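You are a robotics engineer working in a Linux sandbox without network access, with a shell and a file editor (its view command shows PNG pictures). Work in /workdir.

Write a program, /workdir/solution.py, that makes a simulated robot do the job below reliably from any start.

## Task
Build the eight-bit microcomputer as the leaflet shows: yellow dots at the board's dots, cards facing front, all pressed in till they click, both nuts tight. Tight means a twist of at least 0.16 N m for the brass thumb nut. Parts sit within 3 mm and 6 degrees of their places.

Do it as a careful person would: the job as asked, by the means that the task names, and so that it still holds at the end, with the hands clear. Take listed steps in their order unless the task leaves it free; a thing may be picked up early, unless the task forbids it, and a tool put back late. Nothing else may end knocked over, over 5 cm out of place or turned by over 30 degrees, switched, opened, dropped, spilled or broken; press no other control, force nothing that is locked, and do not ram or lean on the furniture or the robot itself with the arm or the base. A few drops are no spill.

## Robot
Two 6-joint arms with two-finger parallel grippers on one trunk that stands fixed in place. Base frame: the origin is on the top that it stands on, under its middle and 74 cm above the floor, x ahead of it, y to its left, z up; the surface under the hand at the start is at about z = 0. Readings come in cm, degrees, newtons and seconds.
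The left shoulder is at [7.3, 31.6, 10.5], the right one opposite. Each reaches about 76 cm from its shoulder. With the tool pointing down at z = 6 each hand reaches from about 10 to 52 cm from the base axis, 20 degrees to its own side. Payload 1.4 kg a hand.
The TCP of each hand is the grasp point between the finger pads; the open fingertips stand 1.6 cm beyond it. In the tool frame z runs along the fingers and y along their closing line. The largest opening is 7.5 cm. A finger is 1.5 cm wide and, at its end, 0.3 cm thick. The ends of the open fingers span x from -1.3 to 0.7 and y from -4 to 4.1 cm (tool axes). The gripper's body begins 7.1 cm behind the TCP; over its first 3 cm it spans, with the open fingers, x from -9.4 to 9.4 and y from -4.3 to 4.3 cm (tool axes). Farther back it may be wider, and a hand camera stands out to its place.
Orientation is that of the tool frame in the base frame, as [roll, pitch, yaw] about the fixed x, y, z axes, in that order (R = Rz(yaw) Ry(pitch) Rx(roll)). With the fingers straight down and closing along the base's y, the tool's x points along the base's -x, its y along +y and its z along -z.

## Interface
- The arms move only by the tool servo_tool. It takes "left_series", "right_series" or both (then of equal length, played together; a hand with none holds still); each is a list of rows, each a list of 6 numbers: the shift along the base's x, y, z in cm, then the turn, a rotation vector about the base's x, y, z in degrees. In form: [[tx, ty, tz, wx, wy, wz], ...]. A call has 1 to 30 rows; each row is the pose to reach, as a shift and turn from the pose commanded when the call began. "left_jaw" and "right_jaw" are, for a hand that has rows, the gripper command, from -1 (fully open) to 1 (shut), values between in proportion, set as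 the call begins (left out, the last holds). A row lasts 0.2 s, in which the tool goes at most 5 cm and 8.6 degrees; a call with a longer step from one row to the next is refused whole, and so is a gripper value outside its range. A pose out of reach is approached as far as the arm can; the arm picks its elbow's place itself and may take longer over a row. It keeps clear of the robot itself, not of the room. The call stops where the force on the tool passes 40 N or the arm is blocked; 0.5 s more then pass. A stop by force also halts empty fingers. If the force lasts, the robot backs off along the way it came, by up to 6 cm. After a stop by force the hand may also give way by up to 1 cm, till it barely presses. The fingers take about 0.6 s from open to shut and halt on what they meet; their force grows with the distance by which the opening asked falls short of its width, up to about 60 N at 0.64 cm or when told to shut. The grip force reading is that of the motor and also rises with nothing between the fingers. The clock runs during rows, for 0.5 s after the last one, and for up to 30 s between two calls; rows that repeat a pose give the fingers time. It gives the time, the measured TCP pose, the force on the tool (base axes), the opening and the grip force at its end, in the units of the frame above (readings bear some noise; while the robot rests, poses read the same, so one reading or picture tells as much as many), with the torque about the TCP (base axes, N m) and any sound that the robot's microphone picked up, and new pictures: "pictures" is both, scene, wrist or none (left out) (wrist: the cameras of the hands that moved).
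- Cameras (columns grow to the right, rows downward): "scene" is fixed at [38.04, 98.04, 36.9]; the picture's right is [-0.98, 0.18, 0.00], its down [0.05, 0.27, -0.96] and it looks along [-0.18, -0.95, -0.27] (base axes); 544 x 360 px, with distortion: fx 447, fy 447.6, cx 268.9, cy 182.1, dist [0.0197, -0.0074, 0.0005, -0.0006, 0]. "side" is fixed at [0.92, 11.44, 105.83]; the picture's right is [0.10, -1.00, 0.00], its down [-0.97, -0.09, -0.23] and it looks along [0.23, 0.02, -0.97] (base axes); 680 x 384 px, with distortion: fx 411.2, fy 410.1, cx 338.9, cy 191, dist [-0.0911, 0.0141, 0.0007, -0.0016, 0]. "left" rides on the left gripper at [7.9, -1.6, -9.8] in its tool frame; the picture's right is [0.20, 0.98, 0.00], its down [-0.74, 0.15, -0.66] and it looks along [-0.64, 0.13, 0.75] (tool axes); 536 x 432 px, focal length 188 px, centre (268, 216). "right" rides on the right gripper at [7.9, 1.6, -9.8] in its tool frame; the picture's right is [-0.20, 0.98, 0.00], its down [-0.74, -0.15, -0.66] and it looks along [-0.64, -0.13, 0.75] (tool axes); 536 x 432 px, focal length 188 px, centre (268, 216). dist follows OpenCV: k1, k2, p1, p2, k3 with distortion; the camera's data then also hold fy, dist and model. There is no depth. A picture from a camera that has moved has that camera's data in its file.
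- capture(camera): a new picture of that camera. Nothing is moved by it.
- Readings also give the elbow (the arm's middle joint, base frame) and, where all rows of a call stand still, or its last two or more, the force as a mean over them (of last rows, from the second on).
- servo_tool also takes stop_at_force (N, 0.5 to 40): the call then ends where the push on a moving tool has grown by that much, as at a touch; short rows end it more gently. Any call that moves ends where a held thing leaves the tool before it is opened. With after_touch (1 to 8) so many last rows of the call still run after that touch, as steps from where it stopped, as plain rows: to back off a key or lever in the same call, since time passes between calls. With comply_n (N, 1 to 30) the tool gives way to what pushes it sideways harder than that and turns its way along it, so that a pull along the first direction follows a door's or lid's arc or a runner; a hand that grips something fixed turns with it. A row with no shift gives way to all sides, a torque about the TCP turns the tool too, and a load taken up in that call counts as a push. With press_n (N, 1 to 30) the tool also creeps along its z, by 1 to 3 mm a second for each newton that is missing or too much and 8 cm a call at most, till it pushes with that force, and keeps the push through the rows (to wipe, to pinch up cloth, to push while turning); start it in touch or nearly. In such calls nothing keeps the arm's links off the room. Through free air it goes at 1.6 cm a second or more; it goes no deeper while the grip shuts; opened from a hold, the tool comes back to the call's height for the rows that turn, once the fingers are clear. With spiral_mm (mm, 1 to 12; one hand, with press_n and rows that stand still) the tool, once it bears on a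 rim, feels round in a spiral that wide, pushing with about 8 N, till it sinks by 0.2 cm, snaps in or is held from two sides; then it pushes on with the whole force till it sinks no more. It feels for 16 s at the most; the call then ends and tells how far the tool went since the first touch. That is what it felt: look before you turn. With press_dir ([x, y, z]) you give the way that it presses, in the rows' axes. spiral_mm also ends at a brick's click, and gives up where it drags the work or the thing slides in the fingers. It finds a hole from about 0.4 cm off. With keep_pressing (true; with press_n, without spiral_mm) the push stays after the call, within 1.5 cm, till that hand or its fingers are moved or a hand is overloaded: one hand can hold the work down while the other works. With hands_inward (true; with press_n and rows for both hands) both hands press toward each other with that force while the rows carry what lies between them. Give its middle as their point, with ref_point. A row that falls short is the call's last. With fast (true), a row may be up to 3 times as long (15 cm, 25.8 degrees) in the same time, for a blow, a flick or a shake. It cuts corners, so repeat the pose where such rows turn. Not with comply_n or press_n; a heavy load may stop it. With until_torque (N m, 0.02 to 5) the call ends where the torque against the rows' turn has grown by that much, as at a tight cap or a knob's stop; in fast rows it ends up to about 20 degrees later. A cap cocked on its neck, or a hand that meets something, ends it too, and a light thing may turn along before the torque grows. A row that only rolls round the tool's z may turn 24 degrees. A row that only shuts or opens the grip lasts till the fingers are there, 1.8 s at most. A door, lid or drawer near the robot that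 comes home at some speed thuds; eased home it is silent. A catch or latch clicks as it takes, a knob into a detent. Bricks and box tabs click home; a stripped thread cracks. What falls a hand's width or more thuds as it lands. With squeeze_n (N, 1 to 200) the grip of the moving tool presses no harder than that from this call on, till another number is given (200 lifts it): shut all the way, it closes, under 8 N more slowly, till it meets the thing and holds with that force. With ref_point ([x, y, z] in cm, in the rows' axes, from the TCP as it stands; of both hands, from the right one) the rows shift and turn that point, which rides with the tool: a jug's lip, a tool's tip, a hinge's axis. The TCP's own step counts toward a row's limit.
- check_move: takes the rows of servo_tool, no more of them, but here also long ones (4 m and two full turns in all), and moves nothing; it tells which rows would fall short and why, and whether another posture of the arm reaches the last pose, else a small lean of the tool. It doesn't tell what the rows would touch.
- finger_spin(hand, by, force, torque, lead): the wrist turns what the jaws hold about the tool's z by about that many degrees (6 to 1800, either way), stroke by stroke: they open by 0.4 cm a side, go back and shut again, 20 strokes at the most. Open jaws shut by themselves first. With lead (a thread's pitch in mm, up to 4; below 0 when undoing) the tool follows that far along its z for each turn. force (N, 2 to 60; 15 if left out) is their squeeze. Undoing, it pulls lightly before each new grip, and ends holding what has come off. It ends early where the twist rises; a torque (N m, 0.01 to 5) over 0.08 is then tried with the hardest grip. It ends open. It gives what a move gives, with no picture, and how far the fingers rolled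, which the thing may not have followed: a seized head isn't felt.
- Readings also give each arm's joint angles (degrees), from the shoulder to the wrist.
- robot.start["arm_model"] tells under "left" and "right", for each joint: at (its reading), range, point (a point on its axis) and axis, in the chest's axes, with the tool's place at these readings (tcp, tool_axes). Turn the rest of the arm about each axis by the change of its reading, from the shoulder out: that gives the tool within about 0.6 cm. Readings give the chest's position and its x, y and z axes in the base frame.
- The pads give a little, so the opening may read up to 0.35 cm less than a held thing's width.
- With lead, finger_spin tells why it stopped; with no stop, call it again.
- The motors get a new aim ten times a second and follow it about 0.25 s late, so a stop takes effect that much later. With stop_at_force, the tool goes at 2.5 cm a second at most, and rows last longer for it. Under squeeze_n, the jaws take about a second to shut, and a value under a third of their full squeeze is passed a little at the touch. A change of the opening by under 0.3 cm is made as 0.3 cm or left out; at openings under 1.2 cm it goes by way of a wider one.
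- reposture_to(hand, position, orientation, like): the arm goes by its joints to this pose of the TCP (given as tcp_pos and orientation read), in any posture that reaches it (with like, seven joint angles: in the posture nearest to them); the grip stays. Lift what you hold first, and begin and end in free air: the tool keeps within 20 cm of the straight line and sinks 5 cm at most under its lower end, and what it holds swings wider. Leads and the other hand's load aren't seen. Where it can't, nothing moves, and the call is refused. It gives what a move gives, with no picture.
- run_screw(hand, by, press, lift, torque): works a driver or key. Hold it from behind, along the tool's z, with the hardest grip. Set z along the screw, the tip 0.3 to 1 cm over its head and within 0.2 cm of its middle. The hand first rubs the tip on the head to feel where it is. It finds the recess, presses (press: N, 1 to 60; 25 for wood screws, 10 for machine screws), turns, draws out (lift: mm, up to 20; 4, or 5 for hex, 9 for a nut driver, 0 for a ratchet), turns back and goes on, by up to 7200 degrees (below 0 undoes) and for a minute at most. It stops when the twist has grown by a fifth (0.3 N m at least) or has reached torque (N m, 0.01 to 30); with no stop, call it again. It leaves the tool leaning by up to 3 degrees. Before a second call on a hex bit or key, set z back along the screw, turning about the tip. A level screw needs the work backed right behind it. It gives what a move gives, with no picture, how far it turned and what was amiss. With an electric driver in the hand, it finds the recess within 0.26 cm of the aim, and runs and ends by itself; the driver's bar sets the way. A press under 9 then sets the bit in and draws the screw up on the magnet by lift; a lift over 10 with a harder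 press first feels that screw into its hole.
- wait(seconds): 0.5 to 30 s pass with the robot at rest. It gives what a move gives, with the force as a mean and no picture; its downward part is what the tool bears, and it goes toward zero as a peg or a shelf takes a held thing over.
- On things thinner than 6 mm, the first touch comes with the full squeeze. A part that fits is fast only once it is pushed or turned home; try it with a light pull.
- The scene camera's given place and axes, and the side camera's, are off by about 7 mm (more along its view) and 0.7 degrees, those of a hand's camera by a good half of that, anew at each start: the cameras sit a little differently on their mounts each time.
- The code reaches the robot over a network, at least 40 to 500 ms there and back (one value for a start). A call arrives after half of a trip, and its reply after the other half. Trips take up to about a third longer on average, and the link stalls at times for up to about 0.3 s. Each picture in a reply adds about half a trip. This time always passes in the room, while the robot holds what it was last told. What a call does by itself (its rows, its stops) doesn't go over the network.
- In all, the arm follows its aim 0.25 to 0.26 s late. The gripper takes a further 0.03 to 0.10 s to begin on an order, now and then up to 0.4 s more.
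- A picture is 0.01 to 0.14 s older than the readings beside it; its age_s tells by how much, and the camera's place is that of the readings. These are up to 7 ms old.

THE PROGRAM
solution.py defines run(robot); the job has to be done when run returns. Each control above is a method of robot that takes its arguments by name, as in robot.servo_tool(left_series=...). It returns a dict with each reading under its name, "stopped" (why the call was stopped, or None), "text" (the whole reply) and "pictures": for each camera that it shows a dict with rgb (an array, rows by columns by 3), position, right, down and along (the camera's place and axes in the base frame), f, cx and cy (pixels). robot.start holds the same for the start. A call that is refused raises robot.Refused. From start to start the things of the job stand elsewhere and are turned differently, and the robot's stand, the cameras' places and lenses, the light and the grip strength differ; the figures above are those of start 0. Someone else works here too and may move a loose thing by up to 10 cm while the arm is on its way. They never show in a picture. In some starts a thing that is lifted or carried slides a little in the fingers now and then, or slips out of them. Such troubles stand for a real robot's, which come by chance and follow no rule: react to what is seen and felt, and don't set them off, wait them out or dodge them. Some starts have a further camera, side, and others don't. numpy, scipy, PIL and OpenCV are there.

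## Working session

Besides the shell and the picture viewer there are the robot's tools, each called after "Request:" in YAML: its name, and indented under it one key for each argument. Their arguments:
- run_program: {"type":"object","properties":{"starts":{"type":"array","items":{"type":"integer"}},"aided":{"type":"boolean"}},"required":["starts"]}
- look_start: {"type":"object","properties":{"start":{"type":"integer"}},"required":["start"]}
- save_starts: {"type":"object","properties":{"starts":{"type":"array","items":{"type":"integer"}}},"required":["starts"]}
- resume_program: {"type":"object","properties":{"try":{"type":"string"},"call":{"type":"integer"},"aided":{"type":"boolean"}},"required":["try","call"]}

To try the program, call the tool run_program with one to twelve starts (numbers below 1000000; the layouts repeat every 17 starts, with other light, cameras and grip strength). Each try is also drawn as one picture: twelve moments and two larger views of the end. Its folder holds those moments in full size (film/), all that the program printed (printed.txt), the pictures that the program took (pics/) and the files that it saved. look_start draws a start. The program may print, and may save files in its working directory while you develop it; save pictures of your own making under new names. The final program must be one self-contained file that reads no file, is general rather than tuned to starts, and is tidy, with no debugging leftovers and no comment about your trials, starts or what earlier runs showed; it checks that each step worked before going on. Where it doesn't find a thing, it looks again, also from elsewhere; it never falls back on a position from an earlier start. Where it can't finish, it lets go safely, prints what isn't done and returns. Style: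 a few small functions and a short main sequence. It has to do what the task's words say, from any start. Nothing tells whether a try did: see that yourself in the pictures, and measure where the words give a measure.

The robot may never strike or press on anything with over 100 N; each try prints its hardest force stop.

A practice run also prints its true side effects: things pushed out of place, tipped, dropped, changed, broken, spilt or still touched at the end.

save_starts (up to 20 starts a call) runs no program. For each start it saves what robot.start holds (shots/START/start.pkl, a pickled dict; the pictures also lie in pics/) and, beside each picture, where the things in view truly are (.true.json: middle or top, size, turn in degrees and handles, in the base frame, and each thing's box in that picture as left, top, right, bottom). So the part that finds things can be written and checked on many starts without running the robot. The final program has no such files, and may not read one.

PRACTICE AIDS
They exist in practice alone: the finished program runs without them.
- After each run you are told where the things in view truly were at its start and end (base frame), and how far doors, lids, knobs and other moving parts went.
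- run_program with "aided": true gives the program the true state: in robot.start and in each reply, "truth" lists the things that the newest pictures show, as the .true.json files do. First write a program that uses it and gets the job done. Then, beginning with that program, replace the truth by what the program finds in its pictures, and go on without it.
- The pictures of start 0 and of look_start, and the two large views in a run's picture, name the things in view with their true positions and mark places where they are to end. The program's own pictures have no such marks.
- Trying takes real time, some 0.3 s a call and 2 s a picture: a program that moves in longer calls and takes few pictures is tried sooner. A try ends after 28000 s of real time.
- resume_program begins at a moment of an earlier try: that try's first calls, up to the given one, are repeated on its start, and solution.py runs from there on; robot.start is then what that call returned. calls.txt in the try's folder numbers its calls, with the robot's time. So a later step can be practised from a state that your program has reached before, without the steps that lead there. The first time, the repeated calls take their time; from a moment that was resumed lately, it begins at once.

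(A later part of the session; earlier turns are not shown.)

```bash
cd /workdir && cat src/a_geo.py src/b_vision.py
```

```text
"""Builds the eight-bit microcomputer: seven chips, five cards, the hold-down bar and two nuts.

The arms' readings are too coarse for the fits, so each hand's camera matches solid models of the
kit to its pictures and steers the held part against the board in the same picture.
Lengths are in cm, angles in degrees, forces in N; poses are 4 x 4 matrices.
"""
import re
from collections import Counter, namedtuple
from contextlib import suppress
from copy import copy

import cv2
import numpy as np
from numpy.linalg import inv, norm
from scipy.optimize import linear_sum_assignment
from scipy.spatial.transform import Rotation


class Setback(Exception):
    """A step did not work out."""


class OutOfReach(Setback):
    """An arm fell short of its rows, so its commanded pose is no longer known."""


# ---------------------------------------------------------------- poses and solids

def pose(shift=(0, 0, 0), turn=(0, 0, 0)):
    T = np.eye(4)
    T[:3, :3] = cv2.Rodrigues(np.radians(np.array(turn, float)))[0]
    T[:3, 3] = shift
    return T


def flat(x, y, yaw=0, z=0):
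    """A pose, or an array of poses, turned about the vertical."""
    x, y, c, s, z, one = np.broadcast_arrays(x, y, np.cos(np.radians(yaw)), np.sin(np.radians(yaw)), z, 1.0)
    nil = 0 * one
    return np.stack([c, -s, nil, x, s, c, nil, y, nil, nil, one, z, nil, nil, nil, one], -1).reshape(*x.shape, 4, 4)


def up(height):
    return pose([0, 0, height])


def split(T):
    """Shift and rotation vector of a pose."""
    return np.r_[T[:3, 3], Rotation.from_matrix(T[:3, :3]).as_rotvec(degrees=True)]


def yaw_of(T):
    return np.degrees(np.arctan2(T[1, 0], T[0, 0]))


def apply(T, points):
    return np.asarray(points, float) @ T[:3, :3].T + T[:3, 3]


def unit(v):
    return v / (norm(v, axis=-1, keepdims=True) + 1e-9)


def grid(*axes):
    return np.stack(np.meshgrid(*axes, indexing="ij"), -1).reshape(-1, len(axes)).astype(float)


def steps(reach, step):
    return step * np.arange(-round(reach / step), round(reach / step) + 1)


def around(T, reach, step, turns=(0,)):
    """Poses beside T, within reach of it either way and turned about the vertical."""
    x, y, yaw = grid(steps(reach, step), steps(reach, step), turns).T
    return flat(T[0, 3] + x, T[1, 3] + y, yaw) @ flat(-T[0, 3], -T[1, 3]) @ T


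def prism(ring, low, high, colour):
    """A convex solid: its lower ring of corners, its upper one and its colour."""
    return np.c_[ring, np.full(len(ring), low)], np.c_[ring, np.full(len(ring), high)], colour


def box(x, y, length, width, low, high, colour=(0, 0, 0)):
    ring = np.array([[-1, -1], [1, -1], [1, 1], [-1, 1]]) * [length / 2, width / 2]
    return prism(ring + [x, y], low, high, colour)


def disc(x, y, radius, low, high, colour, sides=10, twist=0):
    angle = np.radians(np.arange(sides) * 360 / sides + twist)
    ring = np.c_[np.cos(angle), np.sin(angle)] * radius * (1 + 3.3 / sides ** 2)
    return prism(ring + [x, y], low, high, colour)


def moved(solids, T):
    return [(apply(T, low), apply(T, high), colour) for low, high, colour in solids]


# ---------------------------------------------------------------- matching models to pictures

FOCAL, CENTRE, FREE_ROWS = 187.5, np.array([268.0, 216.0]), 262
TABLE, SHADE = (115, 135, 155), 0.7
SILVER = (155, 145, 137)  # mirrors the room, so it may look lighter or darker than what is beside it
NARROW = (3, 2, 2, 1.5, 1, 1)
WIDE = (8, 6, 4, 4, 3) + NARROW
WIDEST = (14, 12, 10) + WIDE


def pixels(points):
    return points[..., :2] / np.maximum(points[..., 2:], 0.5) * FOCAL + CENTRE


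def sample(image, uv):
    return cv2.remap(image, uv.astype(np.float32), None, cv2.INTER_LINEAR, borderMode=cv2.BORDER_REPLICATE)


class Model:
    """Convex solids with points along their edges, among other solids that hide them or lie behind."""

    def __init__(self, solids, step, others=()):
        planes, self.first, rows, self.own = [], [], [], len(solids)
        solids = [*solids, *others]
        for k, (low, high, _) in enumerate(solids):
            low2, high2 = np.roll(low, -1, 0), np.roll(high, -1, 0)
            top = unit(np.cross(low[1] - low[0], low[2] - low[1]))
            side = unit(np.cross(low2 - low, high - low))
            self.first.append(len(planes))
            planes += [np.r_[n, n @ p] for n, p in zip([top, -top, *side], [high[0], low[0], *low])]
            for i in range(len(low) if k < self.own else 0):
                for a, b, *faces in ((high[i], high2[i], top, side[i]), (low[i], low2[i], -top, side[i]),
                                     (low[i], high[i], side[i - 1], side[i])):
                    count = max(1, int(norm(b - a) / step)) if norm(b - a) > 0.06 else 0
                    rows += [np.r_[a + (b - a) * (j + 1) / (count + 1), unit(b - a), faces[0], faces[1], k]
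                             for j in range(count)]
        rows = np.array(rows)
        self.points, self.tangents, self.face1, self.face2 = np.split(rows[:, :12], 4, 1)
        self.owner, self.planes = rows[:, 12].astype(int), np.array(planes)
        self.colours = np.array([colour for _, _, colour in solids], float)

    def cast(self, eye, rays):
        """The solid that each ray meets first, and how far along it."""
        slope = rays @ self.planes[:, :3].T
        slope[np.abs(slope) < 1e-9] = 1e-9
        t = (self.planes[:, 3] - self.planes[:, :3] @ eye) / slope
        near = np.maximum.reduceat(np.where(slope < 0, t, -1e9), self.first, 1)
        far = np.minimum.reduceat(np.where(slope > 0, t, 1e9), self.first, 1)
        near[(near > far) | (near < 0)] = np.inf
        return near.argmin(1), near.min(1)

    def edges(self, T, hidden):
        """The edge points in view, the way outward at each, and the step in colour across it."""
        eye, seen = inv(T)[:3, 3], apply(T, self.points)
        rays, uv = self.points - eye, pixels(seen)
        front1, front2 = (self.face1 * rays).sum(1) < 0, (self.face2 * rays).sum(1) < 0
        fold = front1 & front2 & (self.face1[:, 2] > 0.9)
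        i = np.flatnonzero(((front1 != front2) | fold) & (seen[:, 2] > 3) & (np.abs(uv - CENTRE) < CENTRE - 3).all(1)
                           & (sample(hidden, uv[None])[0] == 0))
        out = unit(np.cross(rays[i], self.tangents[i]))
        out *= np.sign((out * (self.face2[i] + np.where(fold[i, None], -1, 1) * self.face1[i])).sum(1))[:, None]
        pixel = out * seen[i, 2:] / FOCAL
        inner, depth = self.cast(eye, rays[i] - 0.1 * pixel)
        outer, behind = self.cast(eye, rays[i] + 0.7 * pixel)
        own = self.colours[self.owner[i]] * np.where(front1[i] & (self.face1[i, 2] > 0.9), 1, SHADE)[:, None]
        beyond = np.where(np.isfinite(behind)[:, None], self.colours[outer], TABLE)
        step = own - np.where(fold[i, None], SHADE * own, beyond)
        shiny = (self.colours[self.owner[i]] == SILVER).all(1) | (beyond == SILVER).all(1)
        keep = (inner == self.owner[i]) & np.isfinite(depth) & (behind > 0.97) & ((norm(step, axis=1) > 25) | shiny)
        return self.points[i[keep]], out[keep], (unit(step) * ~shiny[:, None])[keep]


def nearest_edges(image, T, points, out, step, reach):
    """Where the picture shows each edge point, the edge's normal there, and how plain it is."""
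    seen = apply(T, points)
    uv = pixels(seen)
    across = unit(np.cross(seen, np.cross(out @ T[:3, :3].T, seen)))
    along = unit(pixels(seen + 0.01 * np.cross(unit(seen), across)) - uv)
    normal = along[:, ::-1] * [1, -1]
    normal *= np.sign((normal * (pixels(seen + 0.01 * across) - uv)).sum(1))[:, None]
    s = np.arange(-2 * reach - 2, 2 * reach + 2.1, 0.5)
    line = uv[:, None] + s[None, :, None] * normal[:, None]
    profile = sum(sample(image, line + k * along[:, None]) for k in (-1, 0, 1)) / 3
    change = (profile[:, :-2] - profile[:, 2:]) * 140 / (40 + profile.mean((1, 2)))[:, None, None]
    slope = np.where(step.any(1)[:, None], (change * step[:, None]).sum(2), norm(change, axis=2) - 2)
    slope, s = (slope[:, :-2] + 2 * slope[:, 1:-1] + slope[:, 2:]) / 4, s[2:-2]
    peak = (slope[:, 1:-1] >= slope[:, :-2]) & (slope[:, 1:-1] > slope[:, 2:])
    score = peak * np.sqrt(np.clip(slope[:, 1:-1], 0, 60)) * np.exp(-0.5 * (s[1:-1] / reach) ** 2)
    best = score.argmax(1) + 1
    left, middle, right = (slope[np.arange(len(best)), best + k] for k in (-1, 0, 1))
    shift = s[best] + 0.25 * np.clip((left - right) / np.minimum(left - 2 * middle + right, -1e-6), -1, 1)
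    return uv + shift[:, None] * normal, normal, np.clip((middle - 4) / 16, 0, 1) * (score.max(1) > 0)


def track(image, hidden, model, start, slack, reaches, pivot=np.eye(4)):
    """The model's pose before the camera, and the share of its edges that fit, both lengthwise and crosswise.

    It may leave start by about slack: shifts and turns in the axes of pivot, a frame on the model.
    """
    T, prior = start, np.diag(1 / np.array(slack, float) ** 2)
    for k, reach in enumerate(reaches):
        if k in (0, len(reaches) // 2, len(reaches) - 1):
            points, out, step = model.edges(T, hidden)
            if len(points) < 12:
                return start, 0
        uv, normal, plain = nearest_edges(image, T, points, out, step, reach)
        for _ in range(4):
            seen = apply(T, points)
            miss = ((uv - pixels(seen)) * normal).sum(1)
            weight = plain / (1 + (miss / (0.45 * reach)) ** 2) ** 2
            pull = np.c_[normal, -(normal * seen[:, :2]).sum(1) / seen[:, 2]] * FOCAL / seen[:, 2:] @ (T @ pivot)[:3, :3]
            J = np.c_[pull, np.radians(np.cross(apply(inv(pivot), points), pull))]
            change = np.linalg.solve(J.T @ (J * weight[:, None]) + prior,
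                                     J.T @ (weight * miss) - prior @ split(inv(start @ pivot) @ T @ pivot))
            T = T @ pivot @ pose(change[:3], change[3:]) @ inv(pivot)
    telling = unit(pull)[:, :2] ** 2 + 0.001
    return T, np.sqrt(np.prod(weight @ telling / telling.sum(0)))


def tones(colours):
    """Red and blue against green, and brightness, as logarithms."""
    return np.log(np.asarray(colours, np.float32) + 12) @ np.float32([[1, 0, 1 / 3], [-1, -1, 1 / 3], [0, 1, 1 / 3]])


def yellow(image):
    """Where a picture is yellow or, as under a glare, plainly yellower than all round."""
    red, blue, bright = cv2.split(tones(cv2.GaussianBlur(image, (0, 0), 0.6)))
    beside = cv2.morphologyEx(blue, cv2.MORPH_CLOSE, np.ones((15, 15)))
    return np.uint8(((blue < -0.55) | (blue < np.minimum(beside - 0.15, -0.2)) & (bright > 4.9)) & (red > -0.2))


def swatches(solids, grain, ground=None):
    """Points on the solids' tops, grouped by colour, and on the ground around them, grouped by side.

    Gives the points, their tones, their shares in each group and the groups' weights.
    """
    solids = [solid for solid in solids if np.ptp(solid[0][:, :2], axis=0).min() > 1.5 * grain]
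    model, half = Model(solids, 99), np.abs(np.vstack([low for low, _, _ in solids])).max(0)[:2]
    middle = solids[0][1][0, 2] / 2
    xy = grid(*(grain * np.arange(-n, n + 1) for n in (half + middle + 3.2 * grain) // grain))
    solid, depth = model.cast(np.array([0, 0, 999]), np.c_[xy, np.full(len(xy), -999)])
    hit, beyond = np.isfinite(depth), np.c_[xy - half, -xy - half]
    points = np.c_[xy, np.where(hit, 999 * (1 - depth), middle)]
    colours = np.where(hit[:, None], model.colours[solid], ground or 0)
    inner = [hit & (colours == colour).all(1) for colour in np.unique(colours[hit], axis=0)]
    outer = [(beyond[:, k] > middle + grain) & ((beyond > 0).sum(1) == 1) for k in range(4 if ground else 0)]
    groups = [np.random.default_rng(0).permutation(np.flatnonzero(group))[:2 + int(group.sum() ** 0.5)] for group in inner + outer]
    weights = np.array([1 / len(inner)] * len(inner) + [0.2] * len(outer))
    order, sizes = np.concatenate(groups), np.array([len(group) for group in groups])
    return points[order], tones(colours[order]), np.repeat(np.diag(1 / sizes), sizes, 0), weights / weights.sum()


def likeness(image, hidden, sample_set, poses):
    """How well the picture's colours agree with swatches at each of these poses before the camera, up to 1."""
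    points, wanted, shares, weights = sample_set
    picture, scores = np.dstack([tones(image), 1 - np.float32(hidden)]), [[]]
    picture[[0, -1], :, 3] = picture[:, [0, -1], 3] = 0
    shiny = norm(wanted - tones(SILVER), axis=1) < 0.001
    spread = np.float32(np.c_[0.06 + 0.3 * np.abs(wanted[:, :2] - [0.07, -0.09]), 0.3 + 0.4 * shiny])
    for T in np.split(np.float32(poses), range(3000, len(poses), 3000)) if len(poses) else []:
        found = sample(picture, pixels(points.astype(np.float32) @ T[:, :3, :3].transpose(0, 2, 1) + T[:, None, :3, 3]))
        miss, seen = found[..., :3] - wanted, found[..., 3]
        miss[..., 2] -= 0.7 * ((miss[..., 2] * seen).sum(1) / (seen.sum(1) + 1e-3))[:, None]
        agreement = seen / (1 + ((miss / spread) ** 2).sum(2) / 3) ** 2 + 0.2 * (1 - seen)
        scores.append(np.exp(np.log(0.02 + agreement @ shares) @ weights))
    return np.concatenate(scores)


def promising(scores, marks, count, apart):
    """The indices of the best scores, no two of which have their marks within that distance."""
    scores, chosen = scores.copy(), []
    while len(chosen) < count and scores.max(initial=0) > 0:
        chosen.append(scores.argmax())
        scores[norm(marks - marks[chosen[-1]], axis=1) < apart] = 0
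    return chosen
```

```bash
cd /workdir && cat src/c_kit.py src/d_arm.py
```

```text
# ---------------------------------------------------------------- the kit, as the leaflet shows it

GREEN, BLACK, IVORY, YELLOW = (44, 83, 51), (50, 45, 40), (165, 152, 127), (207, 180, 70)
STEEL, BRASS, GOLD, WOOD = (135, 133, 130), (125, 90, 30), (170, 130, 65), (115, 80, 52)
BEIGE, FINGER = (178, 163, 146), (55, 52, 50)
PCB_TOP, SOCKET_TOP, SLOT_TOP, SHOULDER, STUD_TOP = 1.4, 1.83, 2.6, 8.0, 9.8
SLOT_X, POST_Y, TRAY_FLOOR, RACK_FLOOR = -6.2, 8.2, 0.4, 0.8
# name, colour, the body's length, width and top; the socket's x, y, length, width and contact row
CHIPS = [("processor", (202, 187, 159), 5.2, 1.53, 0.8, 5.8, 6.2, 5.35, 2.05, 0.762),
         ("first memory chip", BLACK, 3.7, 1.38, 0.8, 3.0, 2.2, 3.83, 2.05, 0.762),
         ("second memory chip", BLACK, 3.7, 1.38, 0.8, 8.8, 2.2, 3.83, 2.05, 0.762),
         ("window chip", (122, 114, 112), 3.7, 1.52, 0.8, 3.0, -1.8, 3.83, 2.05, 0.762),
         ("timer", (111, 65, 100), 3.17, 1.53, 0.8, 8.8, -1.8, 3.32, 2.05, 0.762),
         ("clock", SILVER, 2.0, 1.4, 0.9, 3.0, -6.0, 2.06, 1.33, 0.381),
         ("relay", (43, 66, 120), 2.0, 1.5, 1.9, 8.8, -6.0, 2.06, 1.57, 0.508)]
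# name, colour, the slot's y
CARDS = [("red card", (110, 40, 36), 5.2), ("yellow card", (160, 122, 31), 2.6), ("blue card", (44, 57, 90), 0),
         ("white card", (150, 135, 120), -2.6), ("black card", (41, 37, 34), -5.2)]
# How far the mouth of its seat lies above a part's place, how far it sinks in under what light push,
# its play, and a spot beside the mouth (with its height) on which it can be set to learn how it sits in the hand.
Seating = namedtuple("Seating", "depth entry nudge play rest")
SEATING = {"chip": Seating(0.36, 0.18, 7, 0.13, (0.5, 0, 0)), "card": Seating(0.8, 0.3, 10, 0.22, (1.2, 0, 0)),
           "bar": Seating(1.8, 0.5, 2, 0.22, (0.6, 0, 0)), "nut": Seating(0.8, 0.3, 2, 0.2, (0, 2.8, -0.8))}
TIGHT = 0.42
FINGERTIP = np.array([0.07, 0, 1.66])


def hold(height, yaw, tilt, back=0):
    """The tool in a part's frame: fingertips at that height, tilted about their closing line."""
    lift = 0.3 * abs(np.sin(np.radians(tilt)))
    return flat(0, 0, yaw, height + lift) @ pose([-back, 0, 0], [0, 180 + tilt, 0]) @ pose(-FINGERTIP)


class Thing:
    """Something with a shape, whose pose is kept relative to its host: a stand, a hand or the table."""

    def __init__(self, name, solids, colour, step=0.3):
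        self.name, self.solids, self.colour, self.step = name, solids, colour, step
        self.model, self.looks = Model(solids, step), {}
        self.host = self.local = None
        corners = [np.vstack(solid[:2]) for solid in solids]
        self.lows, self.highs = np.array([c.min(0) for c in corners]), np.array([c.max(0) for c in corners])

    @property
    def pose(self):
        return self.local if self.host is None else self.host.pose @ self.local

    def put(self, T, host=None):
        self.host, self.local = host, T if host is None else inv(host.pose) @ T

    def likeness(self, image, hidden, poses, ground=TABLE, grain=None):
        if (ground, grain) not in self.looks:
            self.looks[ground, grain] = swatches(self.solids, grain or 2 * self.step, ground)
        return likeness(image, hidden, self.looks[ground, grain], poses)

    def distance(self, points):
        local = apply(inv(self.pose), points)[:, None]
        return np.maximum(self.lows - local, local - self.highs).max(2).min(1)


class Part(Thing):
    """A thing to be fitted: its seat on the board, how it goes in and how it is held."""

    def __init__(self, name, kind, solids, seat, width, height, yaws, turns=(0,)):
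        super().__init__(name, solids, solids[0][2], {"chip": 0.1, "card": 0.2}.get(kind, 0.16))
        self.kind, self.seat, self.width, self.height, self.yaws, self.turns = kind, seat, width, height, yaws, turns
        self.depth, self.entry, self.nudge, self.play, self.rest, self.clicks = *SEATING[kind], kind in ("chip", "card")
        self.top, self.mark = self.highs[:, 2].max(), solids[1][1].mean(0)
        self.source, self.chosen, self.failed, self.landings = None, [], Counter(), 0
        self.fast = self.done = False

    def slack(self, rise):
        """How freely a fit may shift and turn it while it lies at rest."""
        return 0.5, 0.5, rise, 3 if self.kind == "card" else 0.1, 0.1, 0.01 if self.kind == "nut" else 4

    def pads(self):
        """While it is held: an upright frame on the part, at the fingertips, with y along their closing line."""
        tips = inv(self.local) @ pose(FINGERTIP)
        return flat(*tips[:2, 3], np.degrees(np.arctan2(-tips[0, 1], tips[1, 1])), self.height)


class Rack(Thing):
    """The block in which the cards stand, in any order. They hide most of it, so their colours count too."""

    def __init__(self, cards):
        super().__init__("rack", [box(0, 0, 11.2, 21.2, 0, 1.6, WOOD)], WOOD)
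        self.cards, self.home = cards, None
        self.slots = flat(0, steps(8.4, 4.2), 0, RACK_FLOOR) @ pose(turn=[2.3, 0, 0])

    def tabs(self, image, hidden, poses):
        """The likeness of each card that is still to be taken, in each slot, at each pose of the rack."""
        places = (poses @ self.slots[:, None]).reshape(-1, 4, 4)
        return np.reshape([card.likeness(image, hidden, places, None) for card in self.cards if card.host in (None, self)],
                          (-1, len(self.slots), len(poses)))

    def likeness(self, image, hidden, poses, *_):
        tabs = self.tabs(image, hidden, poses).max(1)
        return (super().likeness(image, hidden, poses) ** 3 * tabs.prod(0)) ** (1 / (3 + len(tabs)))


def make_board():
    solids = [box(0, 0, 25.6, 19.2, 1.14, 1.18, STEEL), box(0, 0, 24.55, 18.35, 1.18, PCB_TOP, GREEN)]
    solids += [box(SLOT_X, y, 7.65, 1.21, PCB_TOP, SLOT_TOP, IVORY) for _, _, y in CARDS]
    for *_, x, y, length, width, row in CHIPS:
        solids += [box(x, y, length, width, PCB_TOP, SOCKET_TOP, BLACK),
                   disc(x - length / 2 - 0.51, y, 0.255, PCB_TOP, PCB_TOP + 0.01, YELLOW, 8)]
        solids += [box(x, y + s * row, length - 0.31, 0.38, SOCKET_TOP, SOCKET_TOP + 0.01, GOLD) for s in (-1, 1)]
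    for y in (POST_Y, -POST_Y):
        solids += [disc(SLOT_X, y, 0.42, PCB_TOP, SHOULDER, BRASS, 6, 30),
                   disc(SLOT_X, y, 0.2, SHOULDER, STUD_TOP, STEEL, 8)]
    return Thing("board", solids, GREEN)


def make_tray():
    solids = [box(0, 0, 17.8, 25.8, 0, TRAY_FLOOR, BEIGE)]
    for s in (-1, 1):
        solids += [box(s * 8.75, 0, 0.3, 25.8, TRAY_FLOOR, 0.95, BEIGE), box(0, s * 12.75, 17.2, 0.3, TRAY_FLOOR, 0.95, BEIGE)]
    return Thing("tray", solids, BEIGE)


def make_parts():
    """The parts in the leaflet's order. A part's frame stands at the middle of its underside."""
    parts = []
    for name, colour, length, width, top, x, y, *_ in CHIPS:
        solids = [box(0, 0, length, width, 0.4, top, colour), disc(0.33 - length / 2, 0, 0.25, top, top + 0.01, YELLOW)]
        if name in ("processor", "timer"):
            solids.append(box(-0.2, 0, 1, 0.95, top, top + 0.03, GOLD))
        parts.append(Part(name, "chip", solids, flat(x, y, 0, SOCKET_TOP - 0.36), length,
                          max(0.42, top - 0.9), (90, -90)))
    for name, colour, y in CARDS:
        solids = [box(0, 0, 9.2, 0.16, 0.8, 6.1, colour), box(0, 0, 4.2, 0.8, 5.2, 6.2, colour),
                  box(0, 0, 6.4, 0.16, 0, 0.8, GOLD)]
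        parts.append(Part(name, "card", solids, flat(SLOT_X, y, 0, SLOT_TOP - 0.8), 0.8, 4.9, (0, 180)))
    solids = [box(0, 0, 1.8, 18.6, 0, 1, SILVER)] + [disc(0, y, 0.28, 1, 1.01, BLACK, 20) for y in (POST_Y, -POST_Y)]
    parts.append(Part("bar", "bar", solids, flat(SLOT_X, 0, 0, SHOULDER), 1.8, 0.3, (90, -90), (0, 180)))
    for name, y in (("back nut", POST_Y), ("front nut", -POST_Y)):
        solids = [disc(0, 0, 1.17, 0.5, 1.3, (155, 112, 36), 16), disc(0, 0, 0.22, 1.3, 1.31, BLACK, 8)]
        parts.append(Part(name, "nut", solids, flat(SLOT_X, y, 0, SHOULDER + 1), 2.34, 0.45, range(0, 360, 30), range(0, 360, 15)))
    return parts


# ---------------------------------------------------------------- the arms

SHOULDERS = {"left": np.array([6, 30, 10.5]), "right": np.array([6, -30, 10.5])}
MOUNTS = {"left": pose([7.9, -1.6, -9.8], [-34.37, -27.97, 74.67]),
          "right": pose([7.9, 1.6, -9.8], [-29.58, -36.22, 96.78])}
LINKS = np.array([[2, 0, 0], [0, 0, 26.4], [-6, 0, 24.5], [0, 0, 7.4], [0, 0, 0], [4.4, 16.63, 0]])
AXES, FLANGE = np.eye(3)[[2, 1, 1, 1, 0, 1]], pose(turn=[-90, 0, 0])
LOWEST, HIGHEST = np.array([-140, -88, 22, -88, 15, -118]), np.array([140, 118, 175, 88, 165, 118])
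# How far a joint trails its command by friction, either way, and by weight; its stiffness in N cm a degree.
FRICTION, DROOP = np.array([0.48, 1.35, 0.85, 0.7, 0.65, 0.8]), np.array([0, 0, -0.5, -0.15, 0, 0])
STIFFNESS = np.radians([8000, 8000, 8000, 1000, 1000, 1000])


def chain(side, q):
    """The frames of the six joints and of the tool."""
    frames = [pose(SHOULDERS[side])]
    for axis, link, angle in zip(AXES, LINKS, q):
        frames.append(frames[-1] @ pose(turn=axis * angle) @ pose(link))
    return frames[:6] + [frames[6] @ FLANGE]


def joints_for(side, T):
    """The joint angles for tool poses."""
    wrist = T[..., :3, :] @ [-4.4, 0, -16.63, 1] - SHOULDERS[side]
    swing = np.arctan2(wrist[..., 1], wrist[..., 0])
    back = Rotation.from_rotvec(-swing.reshape(-1, 1) * AXES[0]).as_matrix().reshape(*swing.shape, 3, 3)
    M = back @ T[..., :3, :3] @ FLANGE[:3, :3].T
    pitch = np.arctan2(-M[..., 0, 1], -M[..., 2, 1]) + np.pi
    r, z = norm(wrist[..., :2], axis=-1) - 2 - 7.4 * np.sin(pitch), wrist[..., 2] - 7.4 * np.cos(pitch)
    upper, fore = 26.4, np.hypot(6, 24.5)
    bend = np.arccos(np.clip((r * r + z * z - upper ** 2 - fore ** 2) / (2 * upper * fore), -1, 1))
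    shoulder = np.arctan2(r, z) - np.arctan2(fore * np.sin(bend), upper + fore * np.cos(bend))
    elbow = bend + np.arctan2(6, 24.5)
    return np.degrees(np.stack([swing, shoulder, elbow, pitch - shoulder - elbow, np.arccos(np.clip(M[..., 1, 1], -1, 1)),
                                np.arctan2(M[..., 1, 0], -M[..., 1, 2])], -1))


def room(q):
    """How far joint angles stay inside their limits."""
    return (np.minimum(q - LOWEST, HIGHEST - q) / [1, 1, 2, 1, 1, 1]).min(-1)


def levers(side, q, point):
    """Each joint's torque for a downward unit force at a point of the tool."""
    *joints, tool = chain(side, q)
    return np.array([-np.cross(T[:3, :3] @ axis, apply(tool, point) - T[:3, 3])[2] for T, axis in zip(joints, AXES)])


def fingers(gap, bulk=0.0):
    def ring(s, x0, x1, y0, y1, z):
        return np.array([[x, s * (gap / 2 + y), z] for x, y in ((x0, y0), (x1, y0), (x1, y1), (x0, y1))])[::s]
    return [(ring(s, -4.5, 0.61 + bulk / 5, 0.18, 1.31 + bulk, -3), ring(s, -0.56, 0.71, -0.02, 0.2, 1.48), FINGER)
            for s in (1, -1)]


class Arm:
    """One arm with its camera. Its pose is what the readings tell, set right by the errors learnt so far."""

    def __init__(self, robot, side, errors):
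        self.robot, self.side, self.mount = robot, side, MOUNTS[side]
        self.errors, self.bias = errors, np.zeros(6)
        self.held, self.work, self.gain = None, None, np.float32(1)
        self.note(robot.start)
        self.aim = self.read

    def note(self, reply):
        T = pose(reply[self.side + "_tcp_pos"])
        T[:3, :3] = Rotation.from_euler("xyz", reply[self.side + "_orientation"], degrees=True).as_matrix()
        self.read, self.gap = joints_for(self.side, T), reply[self.side + "_finger_gap"]
        self.twist = reply[self.side + "_wrist_torque"][2]
        self.listen(reply)

    def listen(self, reply):
        """A click tells that the part at work has gone home, a pop that it has come out again."""
        heard = reply["text"].partition("heard:")[2]
        if self.work and self.work.clicks and re.search("snap|click|pop", heard):
            self.work.fast = "pop" not in heard

    def skew(self, q, errors):
        """True joint angles less their readings: offsets, and sag under the hand's weight."""
        return errors[:6] + np.r_[0, errors[6:], 0] * levers(self.side, q, [-4.4, 0, -13]) / 30

    @property
    def pose(self):
        return self.tool_at(self.read)

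    @property
    def camera(self):
        return self.pose @ self.mount

    def tool_at(self, q):
        return chain(self.side, q + self.skew(q, self.errors))[-1]

    def solve(self, T):
        """The joint readings at which the tool truly has this pose."""
        q = joints_for(self.side, T)
        return q - self.skew(q - self.skew(q, self.errors), self.errors)

    def strain(self, T, lift):
        """What it costs to work at these tool poses and lift from them; endless where it can't be done."""
        spare = np.minimum(*(room(joints_for(self.side, up(z) @ T) - self.errors[:6]) for z in (0, lift)))
        return np.where(spare > 3, np.maximum(10 - spare, 0) ** 2 * 0.6, np.inf)

    def series(self, aims):
        """The rows that take the command on through these joint readings."""
        now, *poses = (chain(self.side, q)[-1] for q in [self.aim, *aims])
        return {self.side + "_series": [np.r_[T[:3, 3] - now[:3, 3], split(T @ inv(now))[3:]].tolist() for T in poses]}

    def hindrance(self, T):
        """What it costs that the robot's own body is near the arm at a tool pose; endless where it is in the way."""
        shifts = [(0, 0, -0.6), (1, 0, -1.3), (0, 1, -1.3), (-1, 0, -1.3), (0, -1, -1.3)]
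        aims = [*np.linspace(self.aim, self.solve(up(4) @ T), 7)[1:], *(self.solve(pose(shift) @ T) + DROOP for shift in shifts)]
        text = self.robot.check_move(**self.series(np.clip(aims, LOWEST + 1, HIGHEST - 1)))["text"]
        short = [int(row) for rows in re.findall(r"short: row ([\d, ]+)", text) for row in rows.split(",")]
        return np.inf if 7 in short else 12 * sum(row > 7 for row in short)

    def play(self, aims, **options):
        """Commands these joint readings, one to a row."""
        aims, text = np.clip(aims, LOWEST + 0.3, HIGHEST - 0.3), ""
        for batch in np.split(aims, range(24, len(aims), 24)):
            reply = self.robot.servo_tool(**self.series(batch), **options)
            self.aim, text = batch[-1], text + reply["text"]
            self.note(reply)
            if reply["stopped"]:
                self.aim = self.read
                if "until_torque" in options and "torque" in reply["stopped"]:
                    return
                raise Setback("the %s arm was %s" % (self.side, reply["stopped"]))
            if self.held and self.gap < self.held.width - 0.4:
                raise Setback("the %s slipped out" % self.held.name)
        if "out of reach" in text:
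            raise OutOfReach("the %s arm fell short" % self.side)

    def resync(self):
        """Makes the commanded pose known again; for free air only."""
        T = chain(self.side, self.read)[-1]
        angles = Rotation.from_matrix(T[:3, :3]).as_euler("xyz", degrees=True)
        with suppress(self.robot.Refused):
            reply = self.robot.reposture_to(hand=self.side, position=T[:3, 3].tolist(), orientation=angles.tolist())
            self.aim, self.bias = self.read, np.zeros(6)
            self.note(reply)

    def between(self, a, b, pace):
        A, B = chain(self.side, a)[-1], chain(self.side, b)[-1]
        count = int(max(norm(B[:3, 3] - A[:3, 3]) * 1.2 / pace, np.abs(b - a).max() / pace / 1.5,
                        norm(split(B @ inv(A))[3:]) / pace / 1.5)) + 1
        return list(np.linspace(a, b, count + 1)[1:])

    def follow(self, path, pace=3, **options):
        """Moves through joint readings, with the command ahead of each joint by its friction."""
        last, lead, aims = self.read, self.aim - self.read - DROOP, [self.aim]
        for goal in path:
            for q in self.between(last, goal, pace):
                lead = np.clip(lead + 10 * (q - last), -FRICTION, FRICTION)
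                aims += self.between(aims[-1], q + DROOP + lead, 3.6)
                last = q
        self.play(aims[1:] + aims[-1:], **options)

    def travel(self, path):
        """Follows a path through free air, where falling a little short does no harm."""
        try:
            self.follow(path)
        except OutOfReach:
            self.resync()

    def go(self, T, pace=1.5, **options):
        """Moves the tool along a straight line."""
        start = self.pose
        step = split(inv(start) @ T)
        count = int(max(norm(step[:3]), norm(step[3:]) / 3) / pace) + 1
        self.follow([self.solve(start @ pose(step[:3] * k / count, step[3:] * k / count))
                     for k in range(1, count + 1)], pace, **options)

    def downward(self, T):
        return self.solve(up(-0.5) @ T) - self.solve(up(0.5) @ T)

    def settle(self, T, point, within):
        """Brings a point of the tool exactly to its place at T, by short run-ups from above."""
        goal, down = self.solve(T), self.downward(T)
        way = np.where(down < 0, -1, 1)
        for attempt in range(10):
            miss = apply(self.pose, point) - apply(T, point)
            if attempt and norm(miss * [1, 1, 0.4]) < within * (1 + attempt / 10) and norm(split(inv(T) @ self.pose)[3:]) < 1:
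                break
            if attempt:
                self.bias = np.clip(self.bias + (goal - self.read) / min(attempt, 2), -3, 3)
            end = goal + DROOP + way * FRICTION + self.bias
            back = end - way * (2 * FRICTION + 0.7) - 0.3 * down
            self.play(self.between(self.aim, back, 2) + list(np.linspace(back, end, 5)) + [end])

    def lower(self, depth):
        """Goes on straight down from a settled pose; what it meets is pressed only lightly."""
        end = self.aim + self.solve(up(-depth) @ self.pose) - self.read
        self.play(list(np.linspace(self.aim, end, int(depth / 0.25) + 2)[1:]) + [end])

    def push(self, force, point=FINGERTIP):
        """Presses straight down on what the tool touches, with nothing to the sides; 0 lets the arm go slack."""
        torque = force * levers(self.side, self.read, point)
        end = self.read + DROOP + torque / STIFFNESS + (force > 0) * np.clip(self.downward(self.pose) * 5, -1, 1) * FRICTION
        self.play(self.between(self.aim, end, 0.7) + [end])

    def jaws(self, gap, squeeze=200):
        self.play([self.aim] * (7 if gap == 0 else 4), squeeze_n=squeeze, **{self.side + "_jaw": 1 - min(gap, 7.5) / 3.75})

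    def snap(self):
        reply = self.robot.capture(camera=self.side)
        self.image = reply["pictures"][self.side]["rgb"] * self.gain
        self.listen(reply)

    def hidden(self, solids=()):
        """The pixels that the hand, and these solids in its frame, cover."""
        mask = np.zeros((432, 536), np.uint8)
        mask[FREE_ROWS:] = 1
        for low, high, _ in moved(fingers(self.gap, 0.5) + list(solids), inv(self.mount)):
            cv2.fillConvexPoly(mask, cv2.convexHull(pixels(np.vstack([low, high])).round().astype(np.int32)), 1)
        return cv2.dilate(mask, np.ones((5, 5), np.uint8))

    def calibrate(self, views):
        """Learns the camera's colour cast from the blue table, and its seat from where it shows the fingers."""
        colours = np.array([view.image[:FREE_ROWS:3, ::3] for view in views]).reshape(-1, 3)
        blueness = (colours[:, 2] + 20) / (colours[:, 0] + 20)
        self.gain = np.float32(TABLE / np.median(colours[blueness > np.percentile(blueness, 75)], 0))
        image = np.mean([view.image for view in views], 0) * self.gain
        model, nothing = Model(fingers(self.gap), 0.15), np.zeros(image.shape[:2], np.uint8)
        fits = [track(image, nothing, model, inv(self.mount) @ flat(x, y), (0.3, 0.3, 0.3, 0.05, 0.05, 0.05), WIDE)
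                for x, y in grid(steps(0.6, 0.6), steps(0.6, 0.6))]
        self.mount = inv(max(fits, key=lambda fit: fit[1])[0])
        for view in views:
            view.image, view.mount = view.image * self.gain, self.mount

    def lowest(self):
        """The height of the fingertips' lowest corner."""
        return apply(self.pose, grid([-0.56, 0.71], [-self.gap / 2, self.gap / 2], FINGERTIP[2:]))[:, 2].min()
```

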